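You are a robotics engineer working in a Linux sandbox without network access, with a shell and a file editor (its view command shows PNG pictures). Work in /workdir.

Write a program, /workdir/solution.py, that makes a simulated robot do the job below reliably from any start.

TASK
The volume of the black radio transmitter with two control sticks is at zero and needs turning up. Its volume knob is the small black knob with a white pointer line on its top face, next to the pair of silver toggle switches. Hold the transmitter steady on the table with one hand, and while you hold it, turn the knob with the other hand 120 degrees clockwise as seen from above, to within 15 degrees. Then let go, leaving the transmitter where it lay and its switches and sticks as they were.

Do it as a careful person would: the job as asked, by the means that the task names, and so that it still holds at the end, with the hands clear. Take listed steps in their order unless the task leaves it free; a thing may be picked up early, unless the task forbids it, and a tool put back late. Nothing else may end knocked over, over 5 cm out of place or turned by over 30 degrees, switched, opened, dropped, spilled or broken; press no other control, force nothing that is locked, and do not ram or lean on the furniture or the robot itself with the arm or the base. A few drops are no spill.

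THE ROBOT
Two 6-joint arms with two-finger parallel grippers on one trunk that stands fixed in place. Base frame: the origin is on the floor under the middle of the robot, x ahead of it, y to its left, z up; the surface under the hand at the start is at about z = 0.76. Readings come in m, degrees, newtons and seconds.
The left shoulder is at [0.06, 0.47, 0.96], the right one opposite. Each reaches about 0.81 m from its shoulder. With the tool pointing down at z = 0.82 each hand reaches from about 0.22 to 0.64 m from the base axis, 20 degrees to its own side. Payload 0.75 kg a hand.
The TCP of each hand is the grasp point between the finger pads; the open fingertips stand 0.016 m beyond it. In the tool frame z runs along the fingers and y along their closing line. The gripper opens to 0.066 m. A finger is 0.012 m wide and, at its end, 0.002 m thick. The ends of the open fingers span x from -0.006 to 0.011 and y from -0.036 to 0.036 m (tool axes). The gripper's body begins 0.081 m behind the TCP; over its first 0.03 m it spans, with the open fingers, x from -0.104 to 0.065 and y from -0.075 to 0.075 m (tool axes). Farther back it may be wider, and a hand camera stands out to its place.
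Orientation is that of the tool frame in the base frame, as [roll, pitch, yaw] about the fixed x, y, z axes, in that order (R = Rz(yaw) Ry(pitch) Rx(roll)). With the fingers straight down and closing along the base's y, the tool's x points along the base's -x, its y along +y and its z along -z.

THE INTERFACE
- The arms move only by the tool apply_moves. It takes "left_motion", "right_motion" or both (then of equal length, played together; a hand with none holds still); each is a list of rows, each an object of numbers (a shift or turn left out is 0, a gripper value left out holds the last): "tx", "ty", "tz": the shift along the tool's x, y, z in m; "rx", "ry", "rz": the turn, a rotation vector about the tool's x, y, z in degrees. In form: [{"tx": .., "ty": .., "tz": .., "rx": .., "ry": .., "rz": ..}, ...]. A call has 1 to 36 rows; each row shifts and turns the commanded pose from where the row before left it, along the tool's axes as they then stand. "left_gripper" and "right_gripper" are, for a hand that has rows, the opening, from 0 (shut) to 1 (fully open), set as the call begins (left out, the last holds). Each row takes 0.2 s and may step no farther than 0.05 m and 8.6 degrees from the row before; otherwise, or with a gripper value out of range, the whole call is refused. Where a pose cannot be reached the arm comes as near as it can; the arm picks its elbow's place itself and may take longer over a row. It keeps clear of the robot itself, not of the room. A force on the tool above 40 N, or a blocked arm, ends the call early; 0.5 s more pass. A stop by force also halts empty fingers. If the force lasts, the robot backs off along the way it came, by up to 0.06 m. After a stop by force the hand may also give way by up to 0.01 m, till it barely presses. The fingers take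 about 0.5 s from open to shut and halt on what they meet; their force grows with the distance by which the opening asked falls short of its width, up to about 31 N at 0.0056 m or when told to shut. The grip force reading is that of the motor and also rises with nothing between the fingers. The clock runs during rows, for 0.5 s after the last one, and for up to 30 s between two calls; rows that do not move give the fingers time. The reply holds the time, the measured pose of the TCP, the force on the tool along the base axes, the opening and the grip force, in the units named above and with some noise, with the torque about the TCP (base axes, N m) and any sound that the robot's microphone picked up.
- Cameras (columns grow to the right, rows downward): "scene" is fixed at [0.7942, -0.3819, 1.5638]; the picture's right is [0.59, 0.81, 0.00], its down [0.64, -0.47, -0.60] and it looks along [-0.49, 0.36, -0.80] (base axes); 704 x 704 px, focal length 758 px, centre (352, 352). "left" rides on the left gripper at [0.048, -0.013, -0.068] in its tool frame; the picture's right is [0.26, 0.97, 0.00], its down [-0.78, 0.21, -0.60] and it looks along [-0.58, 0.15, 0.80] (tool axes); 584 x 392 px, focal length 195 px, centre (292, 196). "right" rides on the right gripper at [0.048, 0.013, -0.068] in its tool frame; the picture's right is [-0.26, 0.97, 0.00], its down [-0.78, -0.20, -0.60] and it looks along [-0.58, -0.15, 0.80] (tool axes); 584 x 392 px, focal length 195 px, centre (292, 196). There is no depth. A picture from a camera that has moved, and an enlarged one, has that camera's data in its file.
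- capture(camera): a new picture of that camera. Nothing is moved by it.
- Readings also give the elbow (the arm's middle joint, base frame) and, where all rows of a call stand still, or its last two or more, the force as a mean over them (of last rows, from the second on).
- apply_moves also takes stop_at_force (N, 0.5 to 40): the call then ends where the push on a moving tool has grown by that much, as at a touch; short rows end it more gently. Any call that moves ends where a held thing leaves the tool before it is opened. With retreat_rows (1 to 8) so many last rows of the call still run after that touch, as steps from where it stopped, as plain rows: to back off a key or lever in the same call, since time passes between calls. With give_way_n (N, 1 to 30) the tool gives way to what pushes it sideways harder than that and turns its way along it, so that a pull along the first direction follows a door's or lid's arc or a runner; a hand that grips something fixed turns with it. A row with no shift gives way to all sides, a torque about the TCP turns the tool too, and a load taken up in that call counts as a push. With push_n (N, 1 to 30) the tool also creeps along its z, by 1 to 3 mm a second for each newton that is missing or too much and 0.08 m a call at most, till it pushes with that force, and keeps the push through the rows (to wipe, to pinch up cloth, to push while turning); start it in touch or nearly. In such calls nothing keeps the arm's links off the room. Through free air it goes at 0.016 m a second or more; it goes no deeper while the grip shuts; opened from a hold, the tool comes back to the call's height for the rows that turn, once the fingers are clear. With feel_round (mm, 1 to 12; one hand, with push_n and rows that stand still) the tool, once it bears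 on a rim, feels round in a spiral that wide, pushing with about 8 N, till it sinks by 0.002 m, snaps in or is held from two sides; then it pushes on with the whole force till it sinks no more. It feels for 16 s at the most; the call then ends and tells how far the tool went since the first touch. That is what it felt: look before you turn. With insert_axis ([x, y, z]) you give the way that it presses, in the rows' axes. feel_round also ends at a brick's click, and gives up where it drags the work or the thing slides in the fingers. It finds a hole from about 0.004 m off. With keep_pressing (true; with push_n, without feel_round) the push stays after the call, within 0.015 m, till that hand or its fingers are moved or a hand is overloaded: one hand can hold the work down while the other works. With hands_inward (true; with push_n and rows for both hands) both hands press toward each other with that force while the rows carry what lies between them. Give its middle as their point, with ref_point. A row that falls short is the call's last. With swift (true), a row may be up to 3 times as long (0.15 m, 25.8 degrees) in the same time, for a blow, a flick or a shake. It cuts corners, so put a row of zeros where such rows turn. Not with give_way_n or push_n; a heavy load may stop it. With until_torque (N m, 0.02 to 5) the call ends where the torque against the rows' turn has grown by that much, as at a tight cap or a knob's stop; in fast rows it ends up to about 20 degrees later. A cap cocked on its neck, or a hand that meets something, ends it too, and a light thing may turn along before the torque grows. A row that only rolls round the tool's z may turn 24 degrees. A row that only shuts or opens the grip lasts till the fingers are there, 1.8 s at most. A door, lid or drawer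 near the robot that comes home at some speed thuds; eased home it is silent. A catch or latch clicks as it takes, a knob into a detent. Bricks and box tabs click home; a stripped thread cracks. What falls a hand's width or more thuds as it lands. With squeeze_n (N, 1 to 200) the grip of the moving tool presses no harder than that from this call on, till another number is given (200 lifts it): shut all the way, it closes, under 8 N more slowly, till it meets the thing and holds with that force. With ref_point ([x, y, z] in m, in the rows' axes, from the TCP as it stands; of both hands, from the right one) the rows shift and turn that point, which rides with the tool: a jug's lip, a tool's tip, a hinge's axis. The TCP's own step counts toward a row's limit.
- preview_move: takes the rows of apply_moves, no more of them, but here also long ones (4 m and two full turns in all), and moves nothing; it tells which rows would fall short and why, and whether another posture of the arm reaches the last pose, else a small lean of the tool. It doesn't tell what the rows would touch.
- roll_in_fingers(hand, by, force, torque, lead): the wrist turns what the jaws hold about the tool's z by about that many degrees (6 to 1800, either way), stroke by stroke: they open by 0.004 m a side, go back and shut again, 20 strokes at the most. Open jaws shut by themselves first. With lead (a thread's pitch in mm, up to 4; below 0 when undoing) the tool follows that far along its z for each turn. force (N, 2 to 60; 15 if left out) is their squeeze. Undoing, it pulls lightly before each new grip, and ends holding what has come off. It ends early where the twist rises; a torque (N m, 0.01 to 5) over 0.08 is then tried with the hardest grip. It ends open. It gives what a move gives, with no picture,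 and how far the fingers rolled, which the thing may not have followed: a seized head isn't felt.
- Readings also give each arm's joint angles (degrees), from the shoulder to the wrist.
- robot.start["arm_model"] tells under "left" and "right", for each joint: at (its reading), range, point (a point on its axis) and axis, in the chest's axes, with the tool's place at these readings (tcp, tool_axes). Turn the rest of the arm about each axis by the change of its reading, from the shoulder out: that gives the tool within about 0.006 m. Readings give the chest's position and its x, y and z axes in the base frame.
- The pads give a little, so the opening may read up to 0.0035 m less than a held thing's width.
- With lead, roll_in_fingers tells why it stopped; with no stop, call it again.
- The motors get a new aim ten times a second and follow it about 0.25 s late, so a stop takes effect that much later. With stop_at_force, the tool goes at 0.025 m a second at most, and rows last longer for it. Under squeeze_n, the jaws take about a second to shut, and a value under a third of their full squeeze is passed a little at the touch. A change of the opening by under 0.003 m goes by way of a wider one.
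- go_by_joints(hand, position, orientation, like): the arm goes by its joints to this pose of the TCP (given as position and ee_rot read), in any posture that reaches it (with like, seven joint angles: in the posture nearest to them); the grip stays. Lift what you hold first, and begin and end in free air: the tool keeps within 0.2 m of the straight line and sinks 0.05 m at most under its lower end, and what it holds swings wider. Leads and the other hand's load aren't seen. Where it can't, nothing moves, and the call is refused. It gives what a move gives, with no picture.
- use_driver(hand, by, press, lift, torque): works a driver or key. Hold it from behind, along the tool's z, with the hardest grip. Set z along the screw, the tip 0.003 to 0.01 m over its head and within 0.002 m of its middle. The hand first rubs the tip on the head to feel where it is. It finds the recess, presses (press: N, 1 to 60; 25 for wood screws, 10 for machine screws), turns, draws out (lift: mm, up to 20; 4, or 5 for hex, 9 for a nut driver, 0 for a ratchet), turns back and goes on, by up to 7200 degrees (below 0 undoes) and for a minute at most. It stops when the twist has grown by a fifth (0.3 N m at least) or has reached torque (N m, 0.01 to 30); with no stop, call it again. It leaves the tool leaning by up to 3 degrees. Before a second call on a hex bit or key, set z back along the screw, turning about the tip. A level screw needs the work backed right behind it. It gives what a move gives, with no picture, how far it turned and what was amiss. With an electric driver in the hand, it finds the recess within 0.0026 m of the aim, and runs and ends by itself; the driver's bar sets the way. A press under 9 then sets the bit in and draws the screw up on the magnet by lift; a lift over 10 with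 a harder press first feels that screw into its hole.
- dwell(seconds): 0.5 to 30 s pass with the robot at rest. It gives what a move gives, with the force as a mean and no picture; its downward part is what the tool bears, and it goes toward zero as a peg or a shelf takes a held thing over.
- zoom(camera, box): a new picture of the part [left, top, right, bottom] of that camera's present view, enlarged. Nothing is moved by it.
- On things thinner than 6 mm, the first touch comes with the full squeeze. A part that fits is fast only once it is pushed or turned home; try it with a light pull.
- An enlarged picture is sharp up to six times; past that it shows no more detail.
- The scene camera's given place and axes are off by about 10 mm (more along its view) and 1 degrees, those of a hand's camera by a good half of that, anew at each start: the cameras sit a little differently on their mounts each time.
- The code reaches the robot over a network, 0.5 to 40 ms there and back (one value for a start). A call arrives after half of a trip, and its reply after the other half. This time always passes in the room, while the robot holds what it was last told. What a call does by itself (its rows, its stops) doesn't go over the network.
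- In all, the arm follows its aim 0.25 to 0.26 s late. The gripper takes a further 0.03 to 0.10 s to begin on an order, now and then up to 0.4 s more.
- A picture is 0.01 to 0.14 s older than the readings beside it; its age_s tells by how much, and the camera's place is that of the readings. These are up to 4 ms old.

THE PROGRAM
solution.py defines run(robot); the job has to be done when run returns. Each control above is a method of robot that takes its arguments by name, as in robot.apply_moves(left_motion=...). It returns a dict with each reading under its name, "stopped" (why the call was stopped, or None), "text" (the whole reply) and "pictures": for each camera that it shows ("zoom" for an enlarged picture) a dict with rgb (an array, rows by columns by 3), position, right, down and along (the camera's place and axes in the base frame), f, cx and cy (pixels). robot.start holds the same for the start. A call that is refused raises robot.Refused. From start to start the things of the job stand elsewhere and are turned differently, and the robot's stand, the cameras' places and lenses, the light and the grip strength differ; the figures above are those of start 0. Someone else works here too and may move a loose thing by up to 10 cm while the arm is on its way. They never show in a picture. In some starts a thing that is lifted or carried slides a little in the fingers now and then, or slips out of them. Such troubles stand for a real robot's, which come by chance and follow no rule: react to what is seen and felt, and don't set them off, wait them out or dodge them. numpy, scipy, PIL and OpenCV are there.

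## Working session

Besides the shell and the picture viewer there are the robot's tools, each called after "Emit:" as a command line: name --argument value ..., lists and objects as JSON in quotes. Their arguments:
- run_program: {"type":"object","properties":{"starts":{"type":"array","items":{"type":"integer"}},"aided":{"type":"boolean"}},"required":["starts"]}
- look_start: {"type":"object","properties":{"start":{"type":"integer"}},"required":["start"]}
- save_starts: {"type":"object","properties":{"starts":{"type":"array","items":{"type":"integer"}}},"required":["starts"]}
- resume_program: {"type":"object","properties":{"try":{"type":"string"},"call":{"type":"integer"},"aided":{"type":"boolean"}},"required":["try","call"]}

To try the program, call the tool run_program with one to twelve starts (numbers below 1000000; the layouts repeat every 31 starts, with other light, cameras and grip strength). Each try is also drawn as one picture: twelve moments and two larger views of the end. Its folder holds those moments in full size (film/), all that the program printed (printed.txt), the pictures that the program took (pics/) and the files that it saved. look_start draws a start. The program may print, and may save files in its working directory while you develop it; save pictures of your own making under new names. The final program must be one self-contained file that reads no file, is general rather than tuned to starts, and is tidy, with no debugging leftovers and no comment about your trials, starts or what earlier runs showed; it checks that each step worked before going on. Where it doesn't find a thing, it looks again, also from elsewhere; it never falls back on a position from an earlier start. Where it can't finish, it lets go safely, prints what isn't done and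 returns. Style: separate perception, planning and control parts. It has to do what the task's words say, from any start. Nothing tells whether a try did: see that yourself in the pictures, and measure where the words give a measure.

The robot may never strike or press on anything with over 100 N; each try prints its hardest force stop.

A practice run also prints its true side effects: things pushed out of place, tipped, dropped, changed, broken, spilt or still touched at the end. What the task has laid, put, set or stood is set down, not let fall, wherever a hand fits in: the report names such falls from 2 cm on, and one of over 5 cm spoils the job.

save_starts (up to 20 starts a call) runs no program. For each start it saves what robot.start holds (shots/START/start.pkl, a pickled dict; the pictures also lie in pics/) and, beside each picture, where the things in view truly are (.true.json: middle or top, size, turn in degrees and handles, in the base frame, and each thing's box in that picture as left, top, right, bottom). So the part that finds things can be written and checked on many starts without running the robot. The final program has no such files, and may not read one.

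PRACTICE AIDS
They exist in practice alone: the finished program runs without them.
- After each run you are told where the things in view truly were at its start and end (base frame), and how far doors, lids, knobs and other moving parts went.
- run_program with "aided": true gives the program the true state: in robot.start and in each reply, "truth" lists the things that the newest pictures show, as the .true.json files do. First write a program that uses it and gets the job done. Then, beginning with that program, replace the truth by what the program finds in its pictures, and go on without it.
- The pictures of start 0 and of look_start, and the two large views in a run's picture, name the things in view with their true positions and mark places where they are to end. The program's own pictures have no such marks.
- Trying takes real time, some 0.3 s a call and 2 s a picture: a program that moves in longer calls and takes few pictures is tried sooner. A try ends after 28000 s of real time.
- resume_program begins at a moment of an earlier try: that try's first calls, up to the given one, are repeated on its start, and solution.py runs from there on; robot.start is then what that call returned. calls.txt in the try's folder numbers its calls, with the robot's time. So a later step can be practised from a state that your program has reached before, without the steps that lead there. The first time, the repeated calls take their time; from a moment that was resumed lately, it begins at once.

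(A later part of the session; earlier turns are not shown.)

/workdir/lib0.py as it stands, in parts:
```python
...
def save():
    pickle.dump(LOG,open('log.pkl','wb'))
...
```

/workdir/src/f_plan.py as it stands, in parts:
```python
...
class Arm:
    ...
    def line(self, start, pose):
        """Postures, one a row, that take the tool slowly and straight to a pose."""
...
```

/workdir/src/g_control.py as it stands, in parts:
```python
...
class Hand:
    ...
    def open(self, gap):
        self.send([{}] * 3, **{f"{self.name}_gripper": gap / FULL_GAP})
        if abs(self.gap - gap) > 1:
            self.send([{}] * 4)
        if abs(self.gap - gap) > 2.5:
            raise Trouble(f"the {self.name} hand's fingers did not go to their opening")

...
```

Emit:
run_program --starts '[5021,5022,5023,5024,5025,5026,5027,5028,5029,5030]'

```text
start 5021: the program ran to its end; ended at 128 s after 79 calls; force stops 0; side effects: none; picture: runs/042_start5021/film.png
truly, at the start (base frame, m): radio transmitter middle [0.503, 0.0, 0.786], turned 64.0 degrees; transmitter volume knob middle [0.415, -0.005, 0.815], turned to 0.0 degrees (shut 0.0, open 240.0); transmitter backlight switch middle [0.466, 0.083, 0.82], turned to -22.0 degrees (shut -22.0, open 22.0); transmitter arm switch middle [0.402, -0.015, 0.82], turned to -22.0 degrees (shut -22.0, open 22.0); transmitter mode switch middle [0.413, -0.028, 0.82], turned to -22.0 degrees (shut -22.0, open 22.0); pitch stick middle [0.507, 0.065, 0.83], turned to 0.0 degrees (shut 0.0, open 25.0); throttle stick middle [0.463, -0.045, 0.828], turned to -25.0 degrees (shut -25.0, open 25.0); roll gimbal middle [0.507, 0.065, 0.811], turned to -0.0 degrees (shut 0.0, open 25.0); yaw gimbal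 middle [0.455, -0.041, 0.811], turned to 0.0 degrees (shut 0.0, open 25.0); transmitter power button middle [0.533, 0.006, 0.816], slid to -0.0 (shut 0.0, open 0.001); transmitter bind button middle [0.526, -0.006, 0.816], slid to -0.0 (shut 0.0, open 0.001); transmitter beeper button middle [0.52, -0.018, 0.816], slid to -0.0 (shut 0.0, open 0.001); transmitter calibrate button middle [0.514, -0.031, 0.816], slid to -0.0 (shut 0.0, open 0.001); front right motor middle [0.737, 0.177, 0.97], turned to -0.0 degrees (shut 0.0, open 360.0)
truly, at the end (base frame, m): radio transmitter middle [0.502, -0.001, 0.786], turned 64.0 degrees; transmitter volume knob middle [0.414, -0.006, 0.815], turned to 119.2 degrees (shut 0.0, open 240.0); transmitter backlight switch middle [0.465, 0.082, 0.82], turned to -22.0 degrees (shut -22.0, open 22.0); pitch stick middle [0.506, 0.064, 0.83], turned to 0.0 degrees (shut 0.0, open 25.0); throttle stick middle [0.462, -0.046, 0.828], turned to -25.0 degrees (shut -25.0, open 25.0); roll gimbal middle [0.506, 0.064, 0.811], turned to -0.0 degrees (shut 0.0, open 25.0); front right motor middle [0.737, 0.177, 0.97], turned to -0.0 degrees (shut 0.0, open 360.0); yaw gimbal middle [0.454, -0.042, 0.811], turned to -0.0 degrees (shut 0.0, open 25.0); transmitter mode switch middle [0.412, -0.029, 0.82], turned to -22.0 degrees (shut -22.0, open 22.0); transmitter calibrate button middle [0.513, -0.031, 0.816], slid to -0.0 (shut 0.0, open 0.001); transmitter arm switch middle [0.401, -0.016, 0.82], turned to -22.0 degrees (shut -22.0, open 22.0); transmitter beeper button middle [0.519, -0.019, 0.816], slid to -0.0 (shut 0.0, open 0.001); camera power button middle [0.731, 0.373, 0.906], slid to -0.0 (shut 0.0, open 0.001); transmitter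 bind button middle [0.525, -0.007, 0.816], slid to -0.0 (shut 0.0, open 0.001); transmitter power button middle [0.532, 0.006, 0.816], slid to -0.0 (shut 0.0, open 0.001); second goggles side strap middle [0.647, 0.361, 0.777]
truly, parts that move: transmitter volume knob turns from 0 (shut) to 240 (open) degrees: 0 at the start, 0 to 119.2 on the way, 119.2 at the end; transmitter backlight switch turns from -22 (shut) to 22 (open) degrees: -22 at the start, -22 to -22 on the way, -22 at the end; transmitter arm switch turns from -22 (shut) to 22 (open) degrees: -22 at the start, -22 to -22 on the way, -22 at the end; transmitter mode switch turns from -22 (shut) to 22 (open) degrees: -22 at the start, -22 to -22 on the way, -22 at the end; pitch stick turns from 0 (shut) to 25 (open) degrees: 0 at the start, 0 to 0 on the way, 0 at the end; throttle stick turns from -25 (shut) to 25 (open) degrees: -25 at the start, -25 to -25 on the way, -25 at the end; roll gimbal turns from 0 (shut) to 25 (open) degrees: -0 at the start, -0 to -0 on the way, -0 at the end; yaw gimbal turns from 0 (shut) to 25 (open) degrees: 0 at the start, 0 to 0 on the way, -0 at the end
Done: the knob is turned 120 degrees clockwise and the hands are clear.

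start 5022: the program ran to its end; ended at 139 s after 86 calls; force stops 0; side effects: none; picture: runs/042_start5022/film.png
truly, at the start (base frame, m): radio transmitter middle [0.554, -0.038, 0.786], turned 70.0 degrees; transmitter volume knob middle [0.467, -0.052, 0.815], turned to 0.0 degrees (shut 0.0, open 240.0); transmitter arm switch middle [0.455, -0.063, 0.82], turned to -22.0 degrees (shut -22.0, open 22.0); transmitter mode switch middle [0.468, -0.075, 0.82], turned to -22.0 degrees (shut -22.0, open 22.0); throttle stick middle [0.519, -0.087, 0.828], turned to -25.0 degrees (shut -25.0, open 25.0); yaw gimbal middle [0.511, -0.084, 0.811], turned to 0.0 degrees (shut 0.0, open 25.0); transmitter backlight switch middle [0.509, 0.041, 0.82], turned to -22.0 degrees (shut -22.0, open 22.0); transmitter calibrate button middle [0.569, -0.067, 0.816], slid to -0.0 (shut 0.0, open 0.001); pitch stick middle [0.551, 0.028, 0.83], turned to 0.0 degrees (shut 0.0, open 25.0); transmitter beeper button middle [0.573, -0.054, 0.816], slid to -0.0 (shut 0.0, open 0.001); transmitter bind button middle [0.578, -0.041, 0.816], slid to -0.0 (shut 0.0, open 0.001); roll gimbal middle [0.551, 0.028, 0.811], turned to -0.0 degrees (shut 0.0, open 25.0); transmitter power button middle [0.583, -0.028, 0.816], slid to -0.0 (shut 0.0, open 0.001)
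truly, at the end (base frame, m): radio transmitter middle [0.553, -0.039, 0.786], turned 70.0 degrees; transmitter volume knob middle [0.466, -0.053, 0.815], turned to 120.4 degrees (shut 0.0, open 240.0); throttle stick middle [0.518, -0.088, 0.828], turned to -25.0 degrees (shut -25.0, open 25.0); front right motor middle [0.737, 0.277, 0.97], turned to -0.0 degrees (shut 0.0, open 360.0); transmitter mode switch middle [0.466, -0.076, 0.82], turned to -22.0 degrees (shut -22.0, open 22.0); yaw gimbal middle [0.509, -0.084, 0.811], turned to 0.0 degrees (shut 0.0, open 25.0); transmitter arm switch middle [0.454, -0.064, 0.82], turned to -22.0 degrees (shut -22.0, open 22.0); transmitter calibrate button middle [0.567, -0.068, 0.816], slid to -0.0 (shut 0.0, open 0.001); transmitter beeper button middle [0.572, -0.055, 0.816], slid to -0.0 (shut 0.0, open 0.001); transmitter backlight switch middle [0.507, 0.041, 0.82], turned to -22.0 degrees (shut -22.0, open 22.0); transmitter bind button middle [0.577, -0.042, 0.816], slid to -0.0 (shut 0.0, open 0.001); pitch stick middle [0.55, 0.027, 0.83], turned to -0.0 degrees (shut 0.0, open 25.0); transmitter power button middle [0.582, -0.029, 0.816], slid to -0.0 (shut 0.0, open 0.001); roll gimbal middle [0.55, 0.027, 0.811], turned to 0.0 degrees (shut 0.0, open 25.0); second goggles side strap middle [0.647, 0.461, 0.777]; action camera middle [0.731, 0.507, 0.901], turned -90.0 degrees
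truly, parts that move: transmitter volume knob turns from 0 (shut) to 240 (open) degrees: 0 at the start, 0 to 120.4 on the way, 120.4 at the end; transmitter arm switch turns from -22 (shut) to 22 (open) degrees: -22 at the start, -22 to -22 on the way, -22 at the end; transmitter mode switch turns from -22 (shut) to 22 (open) degrees: -22 at the start, -22 to -22 on the way, -22 at the end; throttle stick turns from -25 (shut) to 25 (open) degrees: -25 at the start, -25 to -25 on the way, -25 at the end; yaw gimbal turns from 0 (shut) to 25 (open) degrees: 0 at the start, 0 to 0 on the way, 0 at the end; transmitter backlight switch turns from -22 (shut) to 22 (open) degrees: -22 at the start, -22 to -22 on the way, -22 at the end; transmitter calibrate button slides from 0 (shut) to 1 (open) mm: -0 at the start, -0 to -0 on the way, -0 at the end; pitch stick turns from 0 (shut) to 25 (open) degrees: 0 at the start, 0 to 0 on the way, -0 at the end
Done: the knob is turned 120 degrees clockwise and the hands are clear.

start 5023: the program ran to its end; ended at 138 s after 75 calls; force stops 0; side effects: none; picture: runs/042_start5023/film.png
truly, at the start (base frame, m): radio transmitter middle [0.336, 0.206, 0.786], turned -164.0 degrees; transmitter volume knob middle [0.4, 0.144, 0.815], turned to 0.0 degrees (shut 0.0, open 240.0); throttle stick middle [0.397, 0.206, 0.828], turned to -25.0 degrees (shut -25.0, open 25.0); transmitter calibrate button middle [0.351, 0.234, 0.816], slid to -0.0 (shut 0.0, open 0.001); transmitter beeper button middle [0.338, 0.23, 0.816], slid to -0.0 (shut 0.0, open 0.001); transmitter bind button middle [0.325, 0.227, 0.816], slid to -0.0 (shut 0.0, open 0.001); transmitter power button middle [0.311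, 0.223, 0.816], slid to -0.0 (shut 0.0, open 0.001); yaw gimbal middle [0.399, 0.197, 0.811], turned to 0.0 degrees (shut 0.0, open 25.0); pitch stick middle [0.285, 0.165, 0.83], turned to 0.0 degrees (shut 0.0, open 25.0); roll gimbal middle [0.285, 0.165, 0.811], turned to -0.0 degrees (shut 0.0, open 25.0)
truly, at the end (base frame, m): radio transmitter middle [0.337, 0.208, 0.786], turned -164.0 degrees; transmitter volume knob middle [0.401, 0.146, 0.815], turned to 118.5 degrees (shut 0.0, open 240.0); transmitter backlight switch middle [0.301, 0.124, 0.82], turned to -22.0 degrees (shut -22.0, open 22.0); pitch stick middle [0.286, 0.167, 0.83], turned to 0.0 degrees (shut 0.0, open 25.0); roll gimbal middle [0.286, 0.167, 0.811], turned to 0.0 degrees (shut 0.0, open 25.0); transmitter arm switch middle [0.417, 0.143, 0.82], turned to -22.0 degrees (shut -22.0, open 22.0); transmitter mode switch middle [0.419, 0.16, 0.82], turned to -22.0 degrees (shut -22.0, open 22.0); throttle stick middle [0.398, 0.208, 0.828], turned to -25.0 degrees (shut -25.0, open 25.0); transmitter power button middle [0.313, 0.225, 0.816], slid to -0.0 (shut 0.0, open 0.001); yaw gimbal middle [0.4, 0.199, 0.811], turned to 0.0 degrees (shut 0.0, open 25.0); front right motor middle [0.255, 0.788, 0.97], turned to -0.0 degrees (shut 0.0, open 360.0); transmitter bind button middle [0.326, 0.229, 0.816], slid to -0.0 (shut 0.0, open 0.001); transmitter beeper button middle [0.339, 0.233, 0.816], slid to -0.0 (shut 0.0, open 0.001); transmitter calibrate button middle [0.353, 0.236, 0.816], slid to -0.0 (shut 0.0, open 0.001); field monitor middle [0.461, 0.806, 0.822], turned -77.0 degrees
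truly, parts that move: transmitter volume knob turns from 0 (shut) to 240 (open) degrees: 0 at the start, 0 to 118.5 on the way, 118.5 at the end; throttle stick turns from -25 (shut) to 25 (open) degrees: -25 at the start, -25 to -25 on the way, -25 at the end; transmitter calibrate button slides from 0 (shut) to 1 (open) mm: -0 at the start, -0 to -0 on the way, -0 at the end; transmitter beeper button slides from 0 (shut) to 1 (open) mm: -0 at the start, -0 to -0 on the way, -0 at the end; transmitter bind button slides from 0 (shut) to 1 (open) mm: -0 at the start, -0 to -0 on the way, -0 at the end; transmitter power button slides from 0 (shut) to 1 (open) mm: -0 at the start, -0 to -0 on the way, -0 at the end; yaw gimbal turns from 0 (shut) to 25 (open) degrees: 0 at the start, 0 to 0 on the way, 0 at the end; pitch stick turns from 0 (shut) to 25 (open) degrees: 0 at the start, 0 to 0 on the way, 0 at the end
Done: the knob is turned 118 degrees clockwise and the hands are clear.

start 5024: the program ran to its end; ended at 123 s after 76 calls; force stops 0; side effects: none; picture: runs/042_start5024/film.png
truly, at the start (base frame, m): radio transmitter middle [0.396, 0.054, 0.786], turned 115.0 degrees; transmitter volume knob middle [0.346, -0.019, 0.815], turned to 0.0 degrees (shut 0.0, open 240.0); pitch stick middle [0.348, 0.098, 0.83], turned to 0.0 degrees (shut 0.0, open 25.0); transmitter backlight switch middle [0.308, 0.077, 0.82], turned to -22.0 degrees (shut -22.0, open 22.0); roll gimbal middle [0.348, 0.098, 0.811], turned to -0.0 degrees (shut 0.0, open 25.0); transmitter arm switch middle [0.345, -0.035, 0.82], turned to -22.0 degrees (shut -22.0, open 22.0); transmitter mode switch middle [0.362, -0.034, 0.82], turned to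 -22.0 degrees (shut -22.0, open 22.0); transmitter power button middle [0.409, 0.081, 0.816], slid to -0.0 (shut 0.0, open 0.001); transmitter bind button middle [0.415, 0.069, 0.816], slid to -0.0 (shut 0.0, open 0.001); transmitter beeper button middle [0.421, 0.056, 0.816], slid to -0.0 (shut 0.0, open 0.001); throttle stick middle [0.407, -0.006, 0.828], turned to -25.0 degrees (shut -25.0, open 25.0); transmitter calibrate button middle [0.427, 0.044, 0.816], slid to -0.0 (shut 0.0, open 0.001); yaw gimbal middle [0.398, -0.01, 0.811], turned to 0.0 degrees (shut 0.0, open 25.0); blue flight battery middle [0.575, -0.39, 0.777], turned -96.0 degrees
truly, at the end (base frame, m): radio transmitter middle [0.393, 0.053, 0.786], turned 113.0 degrees; transmitter volume knob middle [0.339, -0.017, 0.815], turned to 119.5 degrees (shut 0.0, open 240.0); transmitter mode switch middle [0.355, -0.033, 0.82], turned to -22.0 degrees (shut -22.0, open 22.0); transmitter arm switch middle [0.338, -0.033, 0.82], turned to -22.0 degrees (shut -22.0, open 22.0); throttle stick middle [0.401, -0.007, 0.828], turned to -25.0 degrees (shut -25.0, open 25.0); pitch stick middle [0.346, 0.099, 0.83], turned to -0.0 degrees (shut 0.0, open 25.0); yaw gimbal middle [0.392, -0.01, 0.811], turned to 0.0 degrees (shut 0.0, open 25.0); roll gimbal middle [0.346, 0.099, 0.811], turned to 0.0 degrees (shut 0.0, open 25.0); transmitter backlight switch middle [0.305, 0.08, 0.82], turned to -22.0 degrees (shut -22.0, open 22.0); transmitter power button middle [0.407, 0.08, 0.816], slid to -0.0 (shut 0.0, open 0.001); transmitter bind button middle [0.412, 0.067, 0.816], slid to -0.0 (shut 0.0, open 0.001); transmitter calibrate button middle [0.423, 0.042, 0.816], slid to -0.0 (shut 0.0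, open 0.001); transmitter beeper button middle [0.417, 0.055, 0.816], slid to -0.0 (shut 0.0, open 0.001); blue battery plug middle [0.538, -0.334, 0.764], turned -6.0 degrees; blue flight battery middle [0.575, -0.39, 0.777], turned -96.0 degrees; blue battery minus lead middle [0.538, -0.433, 0.764]
truly, parts that move: transmitter volume knob turns from 0 (shut) to 240 (open) degrees: 0 at the start, 0 to 119.5 on the way, 119.5 at the end; pitch stick turns from 0 (shut) to 25 (open) degrees: 0 at the start, 0 to 0 on the way, -0 at the end; transmitter backlight switch turns from -22 (shut) to 22 (open) degrees: -22 at the start, -22 to -22 on the way, -22 at the end; roll gimbal turns from 0 (shut) to 25 (open) degrees: -0 at the start, -0 to -0 on the way, 0 at the end; transmitter arm switch turns from -22 (shut) to 22 (open) degrees: -22 at the start, -22 to -22 on the way, -22 at the end; transmitter mode switch turns from -22 (shut) to 22 (open) degrees: -22 at the start, -22 to -22 on the way, -22 at the end; transmitter power button slides from 0 (shut) to 1 (open) mm: -0 at the start, -0 to -0 on the way, -0 at the end; transmitter bind button slides from 0 (shut) to 1 (open) mm: -0 at the start, -0 to -0 on the way, -0 at the end
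Done: the knob is turned 119 degrees clockwise and the hands are clear.

start 5025: the program ran to its end; ended at 121 s after 73 calls; force stops 0; side effects: none; picture: runs/042_start5025/film.png
truly, at the start (base frame, m): radio transmitter middle [0.464, 0.007, 0.786], turned 39.0 degrees; transmitter volume knob middle [0.382, 0.039, 0.815], turned to 0.0 degrees (shut 0.0, open 240.0); throttle stick middle [0.409, -0.017, 0.828], turned to -25.0 degrees (shut -25.0, open 25.0); transmitter mode switch middle [0.371, 0.019, 0.82], turned to -22.0 degrees (shut -22.0, open 22.0); transmitter backlight switch middle [0.466, 0.098, 0.82], turned to -22.0 degrees (shut -22.0, open 22.0); transmitter arm switch middle [0.366, 0.036, 0.82], turned to -22.0 degrees (shut -22.0, open 22.0); yaw gimbal middle [0.403, -0.01, 0.811], turned to 0.0 degrees (shut 0.0, open 25.0); pitch stick middle [0.495, 0.064, 0.83], turned to 0.0 degrees (shut 0.0, open 25.0); transmitter calibrate button middle [0.461, -0.026, 0.816], slid to -0.0 (shut 0.0, open 0.001); roll gimbal middle [0.495, 0.064, 0.811], turned to -0.0 degrees (shut 0.0, open 25.0); transmitter beeper button middle [0.472, -0.017, 0.816], slid to -0.0 (shut 0.0, open 0.001); transmitter bind button middle [0.483, -0.008, 0.816], slid to -0.0 (shut 0.0, open 0.001); transmitter power button middle [0.494, 0.0, 0.816], slid to -0.0 (shut 0.0, open 0.001); front right motor middle [0.787, 0.377, 0.97], turned to -0.0 degrees (shut 0.0, open 360.0)
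truly, at the end (base frame, m): radio transmitter middle [0.466, 0.007, 0.786], turned 39.0 degrees; transmitter volume knob middle [0.383, 0.039, 0.815], turned to 118.6 degrees (shut 0.0, open 240.0); transmitter backlight switch middle [0.466, 0.098, 0.82], turned to -22.0 degrees (shut -22.0, open 22.0); pitch stick middle [0.496, 0.065, 0.83], turned to -0.0 degrees (shut 0.0, open 25.0); throttle stick middle [0.41, -0.017, 0.828], turned to -25.0 degrees (shut -25.0, open 25.0); transmitter calibrate button middle [0.463, -0.025, 0.816], slid to -0.0 (shut 0.0, open 0.001); transmitter beeper button middle [0.474, -0.016, 0.816], slid to -0.0 (shut 0.0, open 0.001); roll gimbal middle [0.496, 0.065, 0.811], turned to -0.0 degrees (shut 0.0, open 25.0); yaw gimbal middle [0.404, -0.01, 0.811], turned to -0.0 degrees (shut 0.0, open 25.0); transmitter bind button middle [0.484, -0.008, 0.816], slid to -0.0 (shut 0.0, open 0.001); transmitter power button middle [0.495, 0.001, 0.816], slid to -0.0 (shut 0.0, open 0.001); transmitter arm switch middle [0.367, 0.035, 0.82], turned to -22.0 degrees (shut -22.0, open 22.0); transmitter mode switch middle [0.372, 0.019, 0.82], turned to -22.0 degrees (shut -22.0, open 22.0); blue battery plug middle [0.588, -0.434, 0.764], turned -6.0 degrees; front right motor middle [0.787, 0.377, 0.97], turned to -0.0 degrees (shut 0.0, open 360.0); blue flight battery middle [0.625, -0.49, 0.777], turned -96.0 degrees
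truly, parts that move: transmitter volume knob turns from 0 (shut) to 240 (open) degrees: 0 at the start, 0 to 118.6 on the way, 118.6 at the end; throttle stick turns from -25 (shut) to 25 (open) degrees: -25 at the start, -25 to -25 on the way, -25 at the end; transmitter mode switch turns from -22 (shut) to 22 (open) degrees: -22 at the start, -22 to -22 on the way, -22 at the end; transmitter backlight switch turns from -22 (shut) to 22 (open) degrees: -22 at the start, -22 to -22 on the way, -22 at the end; transmitter arm switch turns from -22 (shut) to 22 (open) degrees: -22 at the start, -22 to -22 on the way, -22 at the end; yaw gimbal turns from 0 (shut) to 25 (open) degrees: 0 at the start, 0 to 0 on the way, -0 at the end; pitch stick turns from 0 (shut) to 25 (open) degrees: 0 at the start, 0 to 0 on the way, -0 at the end; transmitter calibrate button slides from 0 (shut) to 1 (open) mm: -0 at the start, -0 to -0 on the way, -0 at the end
Done: the knob is turned 117 degrees clockwise and the hands are clear.

start 5026: the program ran to its end; ended at 132 s after 78 calls; force stops 0; side effects: none; picture: runs/042_start5026/film.png
truly, at the start (base frame, m): radio transmitter middle [0.482, 0.009, 0.786], turned 60.0 degrees; transmitter volume knob middle [0.393, 0.008, 0.815], turned to 0.0 degrees (shut 0.0, open 240.0); throttle stick middle [0.439, -0.034, 0.828], turned to -25.0 degrees (shut -25.0, open 25.0); yaw gimbal middle [0.431, -0.03, 0.811], turned to 0.0 degrees (shut 0.0, open 25.0); transmitter calibrate button middle [0.491, -0.022, 0.816], slid to -0.0 (shut 0.0, open 0.001); transmitter beeper button middle [0.498, -0.01, 0.816], slid to -0.0 (shut 0.0, open 0.001); transmitter bind button middle [0.504, 0.002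, 0.816], slid to -0.0 (shut 0.0, open 0.001); transmitter power button middle [0.511, 0.014, 0.816], slid to -0.0 (shut 0.0, open 0.001); pitch stick middle [0.489, 0.074, 0.83], turned to 0.0 degrees (shut 0.0, open 25.0); roll gimbal middle [0.489, 0.074, 0.811], turned to -0.0 degrees (shut 0.0, open 25.0)
truly, at the end (base frame, m): radio transmitter middle [0.481, 0.007, 0.786], turned 60.0 degrees; transmitter volume knob middle [0.392, 0.008, 0.815], turned to 118.4 degrees (shut 0.0, open 240.0); transmitter backlight switch middle [0.449, 0.093, 0.82], turned to -22.0 degrees (shut -22.0, open 22.0); pitch stick middle [0.489, 0.072, 0.83], turned to 0.0 degrees (shut 0.0, open 25.0); roll gimbal middle [0.489, 0.072, 0.811], turned to -0.0 degrees (shut 0.0, open 25.0); throttle stick middle [0.438, -0.035, 0.828], turned to -25.0 degrees (shut -25.0, open 25.0); transmitter arm switch middle [0.379, -0.001, 0.82], turned to -22.0 degrees (shut -22.0, open 22.0); yaw gimbal middle [0.43, -0.03, 0.811], turned to -0.0 degrees (shut 0.0, open 25.0); transmitter power button middle [0.511, 0.012, 0.816], slid to -0.0 (shut 0.0, open 0.001); transmitter mode switch middle [0.389, -0.015, 0.82], turned to -22.0 degrees (shut -22.0, open 22.0); transmitter bind button middle [0.504, 0.0, 0.816], slid to -0.0 (shut 0.0, open 0.001); transmitter calibrate button middle [0.49, -0.024, 0.816], slid to -0.0 (shut 0.0, open 0.001); transmitter beeper button middle [0.497, -0.012, 0.816], slid to -0.0 (shut 0.0, open 0.001); blue battery plug middle [0.588, -0.384, 0.764], turned -6.0 degrees; blue flight battery middle [0.625, -0.44, 0.777], turned -96.0 degrees; blue battery minus lead middle [0.588, -0.483, 0.764]
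truly, parts that move: transmitter volume knob turns from 0 (shut) to 240 (open) degrees: 0 at the start, 0 to 118.4 on the way, 118.4 at the end; throttle stick turns from -25 (shut) to 25 (open) degrees: -25 at the start, -25 to -25 on the way, -25 at the end; yaw gimbal turns from 0 (shut) to 25 (open) degrees: 0 at the start, 0 to 0 on the way, -0 at the end; transmitter calibrate button slides from 0 (shut) to 1 (open) mm: -0 at the start, -0 to -0 on the way, -0 at the end; transmitter beeper button slides from 0 (shut) to 1 (open) mm: -0 at the start, -0 to -0 on the way, -0 at the end; transmitter bind button slides from 0 (shut) to 1 (open) mm: -0 at the start, -0 to -0 on the way, -0 at the end; transmitter power button slides from 0 (shut) to 1 (open) mm: -0 at the start, -0 to -0 on the way, -0 at the end; pitch stick turns from 0 (shut) to 25 (open) degrees: 0 at the start, 0 to 0 on the way, 0 at the end
Done: the knob is turned 118 degrees clockwise and the hands are clear.

start 5027: the program ran to its end; ended at 127 s after 76 calls; force stops 0; side effects: none; picture: runs/042_start5027/film.png
truly, at the start (base frame, m): radio transmitter middle [0.408, -0.039, 0.786], turned 28.0 degrees; transmitter volume knob middle [0.333, 0.008, 0.815], turned to 0.0 degrees (shut 0.0, open 240.0); transmitter arm switch middle [0.317, 0.008, 0.82], turned to -22.0 degrees (shut -22.0, open 22.0); transmitter mode switch middle [0.319, -0.009, 0.82], turned to -22.0 degrees (shut -22.0, open 22.0); throttle stick middle [0.349, -0.052, 0.828], turned to -25.0 degrees (shut -25.0, open 25.0); yaw gimbal middle [0.345, -0.044, 0.811], turned to 0.0 degrees (shut 0.0, open 25.0); transmitter backlight switch middle [0.426, 0.051, 0.82], turned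 to -22.0 degrees (shut -22.0, open 22.0); transmitter calibrate button middle [0.399, -0.07, 0.816], slid to -0.0 (shut 0.0, open 0.001); transmitter beeper button middle [0.412, -0.063, 0.816], slid to -0.0 (shut 0.0, open 0.001); pitch stick middle [0.449, 0.012, 0.83], turned to 0.0 degrees (shut 0.0, open 25.0); transmitter bind button middle [0.424, -0.057, 0.816], slid to -0.0 (shut 0.0, open 0.001); transmitter power button middle [0.436, -0.05, 0.816], slid to -0.0 (shut 0.0, open 0.001); roll gimbal middle [0.449, 0.012, 0.811], turned to -0.0 degrees (shut 0.0, open 25.0)
truly, at the end (base frame, m): radio transmitter middle [0.407, -0.04, 0.786], turned 28.0 degrees; transmitter volume knob middle [0.332, 0.007, 0.815], turned to 118.3 degrees (shut 0.0, open 240.0); transmitter backlight switch middle [0.425, 0.049, 0.82], turned to -22.0 degrees (shut -22.0, open 22.0); pitch stick middle [0.448, 0.011, 0.83], turned to -0.0 degrees (shut 0.0, open 25.0); transmitter calibrate button middle [0.398, -0.071, 0.816], slid to -0.0 (shut 0.0, open 0.001); transmitter arm switch middle [0.316, 0.006, 0.82], turned to -22.0 degrees (shut -22.0, open 22.0); throttle stick middle [0.348, -0.054, 0.828], turned to -25.0 degrees (shut -25.0, open 25.0); transmitter beeper button middle [0.411, -0.065, 0.816], slid to -0.0 (shut 0.0, open 0.001); roll gimbal middle [0.448, 0.011, 0.811], turned to 0.0 degrees (shut 0.0, open 25.0); transmitter mode switch middle [0.318, -0.011, 0.82], turned to -22.0 degrees (shut -22.0, open 22.0); transmitter bind button middle [0.423, -0.058, 0.816], slid to -0.0 (shut 0.0, open 0.001); transmitter power button middle [0.435, -0.052, 0.816], slid to -0.0 (shut 0.0, open 0.001); yaw gimbal middle [0.344, -0.046, 0.811], turned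 to -0.0 degrees (shut 0.0, open 25.0); blue battery plug middle [0.588, -0.484, 0.764], turned -6.0 degrees; front right motor middle [0.787, 0.327, 0.97], turned to -0.0 degrees (shut 0.0, open 360.0); blue flight battery middle [0.625, -0.54, 0.777], turned -96.0 degrees
truly, parts that move: transmitter volume knob turns from 0 (shut) to 240 (open) degrees: 0 at the start, 0 to 118.3 on the way, 118.3 at the end; transmitter arm switch turns from -22 (shut) to 22 (open) degrees: -22 at the start, -22 to -22 on the way, -22 at the end; transmitter mode switch turns from -22 (shut) to 22 (open) degrees: -22 at the start, -22 to -22 on the way, -22 at the end; throttle stick turns from -25 (shut) to 25 (open) degrees: -25 at the start, -25 to -25 on the way, -25 at the end; yaw gimbal turns from 0 (shut) to 25 (open) degrees: 0 at the start, 0 to 0 on the way, -0 at the end; transmitter backlight switch turns from -22 (shut) to 22 (open) degrees: -22 at the start, -22 to -22 on the way, -22 at the end; transmitter calibrate button slides from 0 (shut) to 1 (open) mm: -0 at the start, -0 to -0 on the way, -0 at the end; transmitter beeper button slides from 0 (shut) to 1 (open) mm: -0 at the start, -0 to -0 on the way, -0 at the end
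Done: the knob is turned 118 degrees clockwise and the hands are clear.

start 5028: the program ran to its end; ended at 129 s after 83 calls; force stops 0; side effects: none; picture: runs/042_start5028/film.png
truly, at the start (base frame, m): radio transmitter middle [0.549, 0.001, 0.786], turned 80.0 degrees; transmitter volume knob middle [0.465, -0.029, 0.815], turned to 0.0 degrees (shut 0.0, open 240.0); transmitter arm switch middle [0.456, -0.042, 0.82], turned to -22.0 degrees (shut -22.0, open 22.0); transmitter mode switch middle [0.47, -0.051, 0.82], turned to -22.0 degrees (shut -22.0, open 22.0); throttle stick middle [0.523, -0.054, 0.828], turned to -25.0 degrees (shut -25.0, open 25.0); transmitter backlight switch middle [0.49, 0.07, 0.82], turned to -22.0 degrees (shut -22.0, open 22.0); yaw gimbal middle [0.514, -0.052, 0.811], turned to 0.0 degrees (shut 0.0, open 25.0); pitch stick middle [0.534, 0.064, 0.83], turned to 0.0 degrees (shut 0.0, open 25.0); roll gimbal middle [0.534, 0.064, 0.811], turned to -0.0 degrees (shut 0.0, open 25.0); transmitter calibrate button middle [0.568, -0.025, 0.816], slid to -0.0 (shut 0.0, open 0.001); transmitter beeper button middle [0.57, -0.012, 0.816], slid to -0.0 (shut 0.0, open 0.001); transmitter bind button middle [0.573, 0.002, 0.816], slid to -0.0 (shut 0.0, open 0.001); transmitter power button middle [0.575, 0.015, 0.816], slid to -0.0 (shut 0.0, open 0.001); blue battery plug middle [0.588, -0.284, 0.764], turned -6.0 degrees; blue flight battery middle [0.625, -0.34, 0.777], turned -96.0 degrees
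truly, at the end (base frame, m): radio transmitter middle [0.549, 0.001, 0.786], turned 80.0 degrees; transmitter volume knob middle [0.466, -0.029, 0.815], turned to 119.9 degrees (shut 0.0, open 240.0); transmitter backlight switch middle [0.49, 0.071, 0.82], turned to -22.0 degrees (shut -22.0, open 22.0); pitch stick middle [0.535, 0.065, 0.83], turned to -0.0 degrees (shut 0.0, open 25.0); roll gimbal middle [0.535, 0.065, 0.811], turned to -0.0 degrees (shut 0.0, open 25.0); throttle stick middle [0.523, -0.053, 0.828], turned to -25.0 degrees (shut -25.0, open 25.0); blue battery plug middle [0.588, -0.284, 0.764], turned -6.0 degrees; transmitter mode switch middle [0.47, -0.051, 0.82], turned to -22.0 degrees (shut -22.0, open 22.0); yaw gimbal middle [0.514, -0.052, 0.811], turned to -0.0 degrees (shut 0.0, open 25.0); transmitter arm switch middle [0.456, -0.042, 0.82], turned to -22.0 degrees (shut -22.0, open 22.0); blue flight battery middle [0.625, -0.34, 0.777], turned -96.0 degrees; blue battery minus lead middle [0.588, -0.383, 0.764]; blue battery plus lead middle [0.585, -0.389, 0.764]; transmitter calibrate button middle [0.568, -0.025, 0.816], slid to -0.0 (shut 0.0, open 0.001); transmitter power button middle [0.575, 0.016, 0.816], slid to -0.0 (shut 0.0, open 0.001); transmitter bind button middle [0.573, 0.002, 0.816], slid to -0.0 (shut 0.0, open 0.001)
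truly, parts that move: transmitter volume knob turns from 0 (shut) to 240 (open) degrees: 0 at the start, 0 to 119.9 on the way, 119.9 at the end; transmitter arm switch turns from -22 (shut) to 22 (open) degrees: -22 at the start, -22 to -22 on the way, -22 at the end; transmitter mode switch turns from -22 (shut) to 22 (open) degrees: -22 at the start, -22 to -22 on the way, -22 at the end; throttle stick turns from -25 (shut) to 25 (open) degrees: -25 at the start, -25 to -25 on the way, -25 at the end; transmitter backlight switch turns from -22 (shut) to 22 (open) degrees: -22 at the start, -22 to -22 on the way, -22 at the end; yaw gimbal turns from 0 (shut) to 25 (open) degrees: 0 at the start, 0 to 0 on the way, -0 at the end; pitch stick turns from 0 (shut) to 25 (open) degrees: 0 at the start, 0 to 0 on the way, -0 at the end; roll gimbal turns from 0 (shut) to 25 (open) degrees: -0 at the start, -0 to -0 on the way, -0 at the end
Done: the knob is turned 121 degrees clockwise and the hands are clear.

start 5029: the program ran to its end; ended at 121 s after 80 calls; force stops 0; side effects: none; picture: runs/042_start5029/film.png
truly, at the start (base frame, m): radio transmitter middle [0.446, 0.009, 0.786], turned 158.0 degrees; transmitter volume knob middle [0.459, -0.078, 0.815], turned to 0.0 degrees (shut 0.0, open 240.0); pitch stick middle [0.381, 0.008, 0.83], turned to 0.0 degrees (shut 0.0, open 25.0); roll gimbal middle [0.381, 0.008, 0.811], turned to -0.0 degrees (shut 0.0, open 25.0); transmitter power button middle [0.437, 0.038, 0.816], slid to -0.0 (shut 0.0, open 0.001); transmitter bind button middle [0.45, 0.033, 0.816], slid to -0.0 (shut 0.0, open 0.001); transmitter backlight switch middle [0.366, -0.034, 0.82], turned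 to -22.0 degrees (shut -22.0, open 22.0); transmitter beeper button middle [0.463, 0.028, 0.816], slid to -0.0 (shut 0.0, open 0.001); transmitter calibrate button middle [0.476, 0.023, 0.816], slid to -0.0 (shut 0.0, open 0.001); throttle stick middle [0.494, -0.027, 0.828], turned to -25.0 degrees (shut -25.0, open 25.0); yaw gimbal middle [0.491, -0.036, 0.811], turned to 0.0 degrees (shut 0.0, open 25.0); transmitter mode switch middle [0.481, -0.078, 0.82], turned to -22.0 degrees (shut -22.0, open 22.0); transmitter arm switch middle [0.469, -0.091, 0.82], turned to -22.0 degrees (shut -22.0, open 22.0)
truly, at the end (base frame, m): radio transmitter middle [0.448, 0.008, 0.786], turned 158.0 degrees; transmitter volume knob middle [0.46, -0.08, 0.815], turned to 119.0 degrees (shut 0.0, open 240.0); transmitter arm switch middle [0.47, -0.092, 0.82], turned to -22.0 degrees (shut -22.0, open 22.0); transmitter mode switch middle [0.483, -0.08, 0.82], turned to -22.0 degrees (shut -22.0, open 22.0); transmitter power button middle [0.439, 0.037, 0.816], slid to -0.0 (shut 0.0, open 0.001); transmitter backlight switch middle [0.367, -0.036, 0.82], turned to -22.0 degrees (shut -22.0, open 22.0); transmitter bind button middle [0.451, 0.031, 0.816], slid to -0.0 (shut 0.0, open 0.001); throttle stick middle [0.496, -0.029, 0.828], turned to -25.0 degrees (shut -25.0, open 25.0); transmitter beeper button middle [0.464, 0.026, 0.816], slid to -0.0 (shut 0.0, open 0.001); pitch stick middle [0.382, 0.007, 0.83], turned to 0.0 degrees (shut 0.0, open 25.0); yaw gimbal middle [0.492, -0.037, 0.811], turned to 0.0 degrees (shut 0.0, open 25.0); transmitter calibrate button middle [0.477, 0.021, 0.816], slid to -0.0 (shut 0.0, open 0.001); roll gimbal middle [0.382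, 0.007, 0.811], turned to -0.0 degrees (shut 0.0, open 25.0); front right motor middle [0.737, 0.377, 0.97], turned to -0.0 degrees (shut 0.0, open 360.0); blue battery plug middle [0.538, -0.434, 0.764], turned -6.0 degrees; blue flight battery middle [0.575, -0.49, 0.777], turned -96.0 degrees
truly, parts that move: transmitter volume knob turns from 0 (shut) to 240 (open) degrees: 0 at the start, 0 to 119 on the way, 119 at the end; pitch stick turns from 0 (shut) to 25 (open) degrees: 0 at the start, 0 to 0 on the way, 0 at the end; roll gimbal turns from 0 (shut) to 25 (open) degrees: -0 at the start, -0 to -0 on the way, -0 at the end; transmitter power button slides from 0 (shut) to 1 (open) mm: -0 at the start, -0 to -0 on the way, -0 at the end; transmitter bind button slides from 0 (shut) to 1 (open) mm: -0 at the start, -0 to -0 on the way, -0 at the end; transmitter backlight switch turns from -22 (shut) to 22 (open) degrees: -22 at the start, -22 to -22 on the way, -22 at the end; transmitter beeper button slides from 0 (shut) to 1 (open) mm: -0 at the start, -0 to -0 on the way, -0 at the end; transmitter calibrate button slides from 0 (shut) to 1 (open) mm: -0 at the start, -0 to -0 on the way, -0 at the end
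Done: the knob is turned 119 degrees clockwise and the hands are clear.

start 5030: the program ran to its end; ended at 129 s after 83 calls; force stops 0; side effects: none; picture: runs/042_start5030/film.png
truly, at the start (base frame, m): radio transmitter middle [0.477, 0.058, 0.786], turned 58.0 degrees; transmitter volume knob middle [0.389, 0.061, 0.815], turned to 0.0 degrees (shut 0.0, open 240.0); transmitter backlight switch middle [0.448, 0.144, 0.82], turned to -22.0 degrees (shut -22.0, open 22.0); pitch stick middle [0.487, 0.122, 0.83], turned to 0.0 degrees (shut 0.0, open 25.0); transmitter arm switch middle [0.375, 0.052, 0.82], turned to -22.0 degrees (shut -22.0, open 22.0); roll gimbal middle [0.487, 0.122, 0.811], turned to -0.0 degrees (shut 0.0, open 25.0); transmitter mode switch middle [0.385, 0.038, 0.82], turned to -22.0 degrees (shut -22.0, open 22.0); throttle stick middle [0.433, 0.017, 0.828], turned to -25.0 degrees (shut -25.0, open 25.0); yaw gimbal middle [0.425, 0.021, 0.811], turned to 0.0 degrees (shut 0.0, open 25.0); transmitter power button middle [0.507, 0.062, 0.816], slid to -0.0 (shut 0.0, open 0.001); transmitter bind button middle [0.5, 0.05, 0.816], slid to -0.0 (shut 0.0, open 0.001); transmitter beeper button middle [0.492, 0.038, 0.816], slid to -0.0 (shut 0.0, open 0.001); transmitter calibrate button middle [0.485, 0.027, 0.816], slid to -0.0 (shut 0.0, open 0.001); front right motor middle [0.737, 0.427, 0.97], turned to -0.0 degrees (shut 0.0, open 360.0)
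truly, at the end (base frame, m): radio transmitter middle [0.475, 0.057, 0.786], turned 59.0 degrees; transmitter volume knob middle [0.386, 0.059, 0.815], turned to 120.6 degrees (shut 0.0, open 240.0); transmitter backlight switch middle [0.445, 0.143, 0.82], turned to -22.0 degrees (shut -22.0, open 22.0); pitch stick middle [0.484, 0.121, 0.83], turned to -0.1 degrees (shut 0.0, open 25.0); throttle stick middle [0.43, 0.015, 0.828], turned to -25.0 degrees (shut -25.0, open 25.0); roll gimbal middle [0.484, 0.121, 0.811], turned to -0.0 degrees (shut 0.0, open 25.0); yaw gimbal middle [0.423, 0.02, 0.811], turned to -0.0 degrees (shut 0.0, open 25.0); transmitter calibrate button middle [0.483, 0.026, 0.816], slid to -0.0 (shut 0.0, open 0.001); transmitter beeper button middle [0.49, 0.037, 0.816], slid to -0.0 (shut 0.0, open 0.001); transmitter mode switch middle [0.382, 0.037, 0.82], turned to -22.0 degrees (shut -22.0, open 22.0); transmitter bind button middle [0.497, 0.049, 0.816], slid to -0.0 (shut 0.0, open 0.001); transmitter arm switch middle [0.372, 0.051, 0.82], turned to -22.0 degrees (shut -22.0, open 22.0); front right motor middle [0.737, 0.427, 0.97], turned to -0.0 degrees (shut 0.0, open 360.0); transmitter power button middle [0.504, 0.061, 0.816], slid to -0.0 (shut 0.0, open 0.001); blue battery plug middle [0.538, -0.384, 0.764], turned -6.0 degrees; blue flight battery middle [0.575, -0.44, 0.777], turned -96.0 degrees
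truly, parts that move: transmitter volume knob turns from 0 (shut) to 240 (open) degrees: 0 at the start, 0 to 120.6 on the way, 120.6 at the end; transmitter backlight switch turns from -22 (shut) to 22 (open) degrees: -22 at the start, -22 to -22 on the way, -22 at the end; pitch stick turns from 0 (shut) to 25 (open) degrees: 0 at the start, -0.1 to 0 on the way, -0.1 at the end; transmitter arm switch turns from -22 (shut) to 22 (open) degrees: -22 at the start, -22 to -22 on the way, -22 at the end; roll gimbal turns from 0 (shut) to 25 (open) degrees: -0 at the start, -0 to -0 on the way, -0 at the end; transmitter mode switch turns from -22 (shut) to 22 (open) degrees: -22 at the start, -22 to -22 on the way, -22 at the end; throttle stick turns from -25 (shut) to 25 (open) degrees: -25 at the start, -25 to -25 on the way, -25 at the end; yaw gimbal turns from 0 (shut) to 25 (open) degrees: 0 at the start, 0 to 0 on the way, -0 at the end
Done: the knob is turned 122 degrees clockwise and the hands are clear.
```

```bash
cd /workdir && ls runs/041_start5018/film && python - <<'E'
from PIL import Image, ImageDraw
import glob
fs=sorted(glob.glob('runs/041_start5018/film/*.png'))
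ims=[Image.open(f).convert('RGB') for f in fs]
print([i.size for i in ims])
import numpy as np
tiles=[]
for f,i in zip(fs,ims):
    w,h=i.size
    if w!=h: continue
    t=i.crop((int(.08*w),int(.62*h),int(.46*w),h)).resize((400,400),Image.LANCZOS)
    a=np.asarray(t)/255.
    t=Image.fromarray((a**0.6*255).astype('uint8'))
    d=ImageDraw.Draw(t); d.text((4,4),f.split('/')[-1],fill=(255,0,0))
    d.line((30,0,30,400),fill=(0,255,0)); d.line((0,200,400,200),fill=(0,255,0))
    tiles.append(t)
M=Image.new('RGB',(1600,400*((len(tiles)+3)//4)))
for k,t in enumerate(tiles): M.paste(t,(400*(k%4),400*(k//4)))
M.save('m5018.png')
E
```

```text
00_0s.png
01_8s.png
02_28s.png
03_39s.png
04_55s.png
05_66s.png
06_72s.png
07_84s.png
08_94s.png
09_107s.png
10_120s.png
11_131s.png
[(640, 400), (640, 400), (640, 400), (640, 400), (640, 400), (640, 400), (640, 400), (640, 400), (640, 400), (640, 400), (640, 400), (640, 400)]Traceback (most recent call last):
    fh = fp.fileno()
         ^^^^^^^^^
AttributeError: '_idat' object has no attribute 'fileno'

During handling of the above exception, another exception occurred:

Traceback (most recent call last):
  File "<stdin>", line 19, in <module>
ValueError: cannot write empty image
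```

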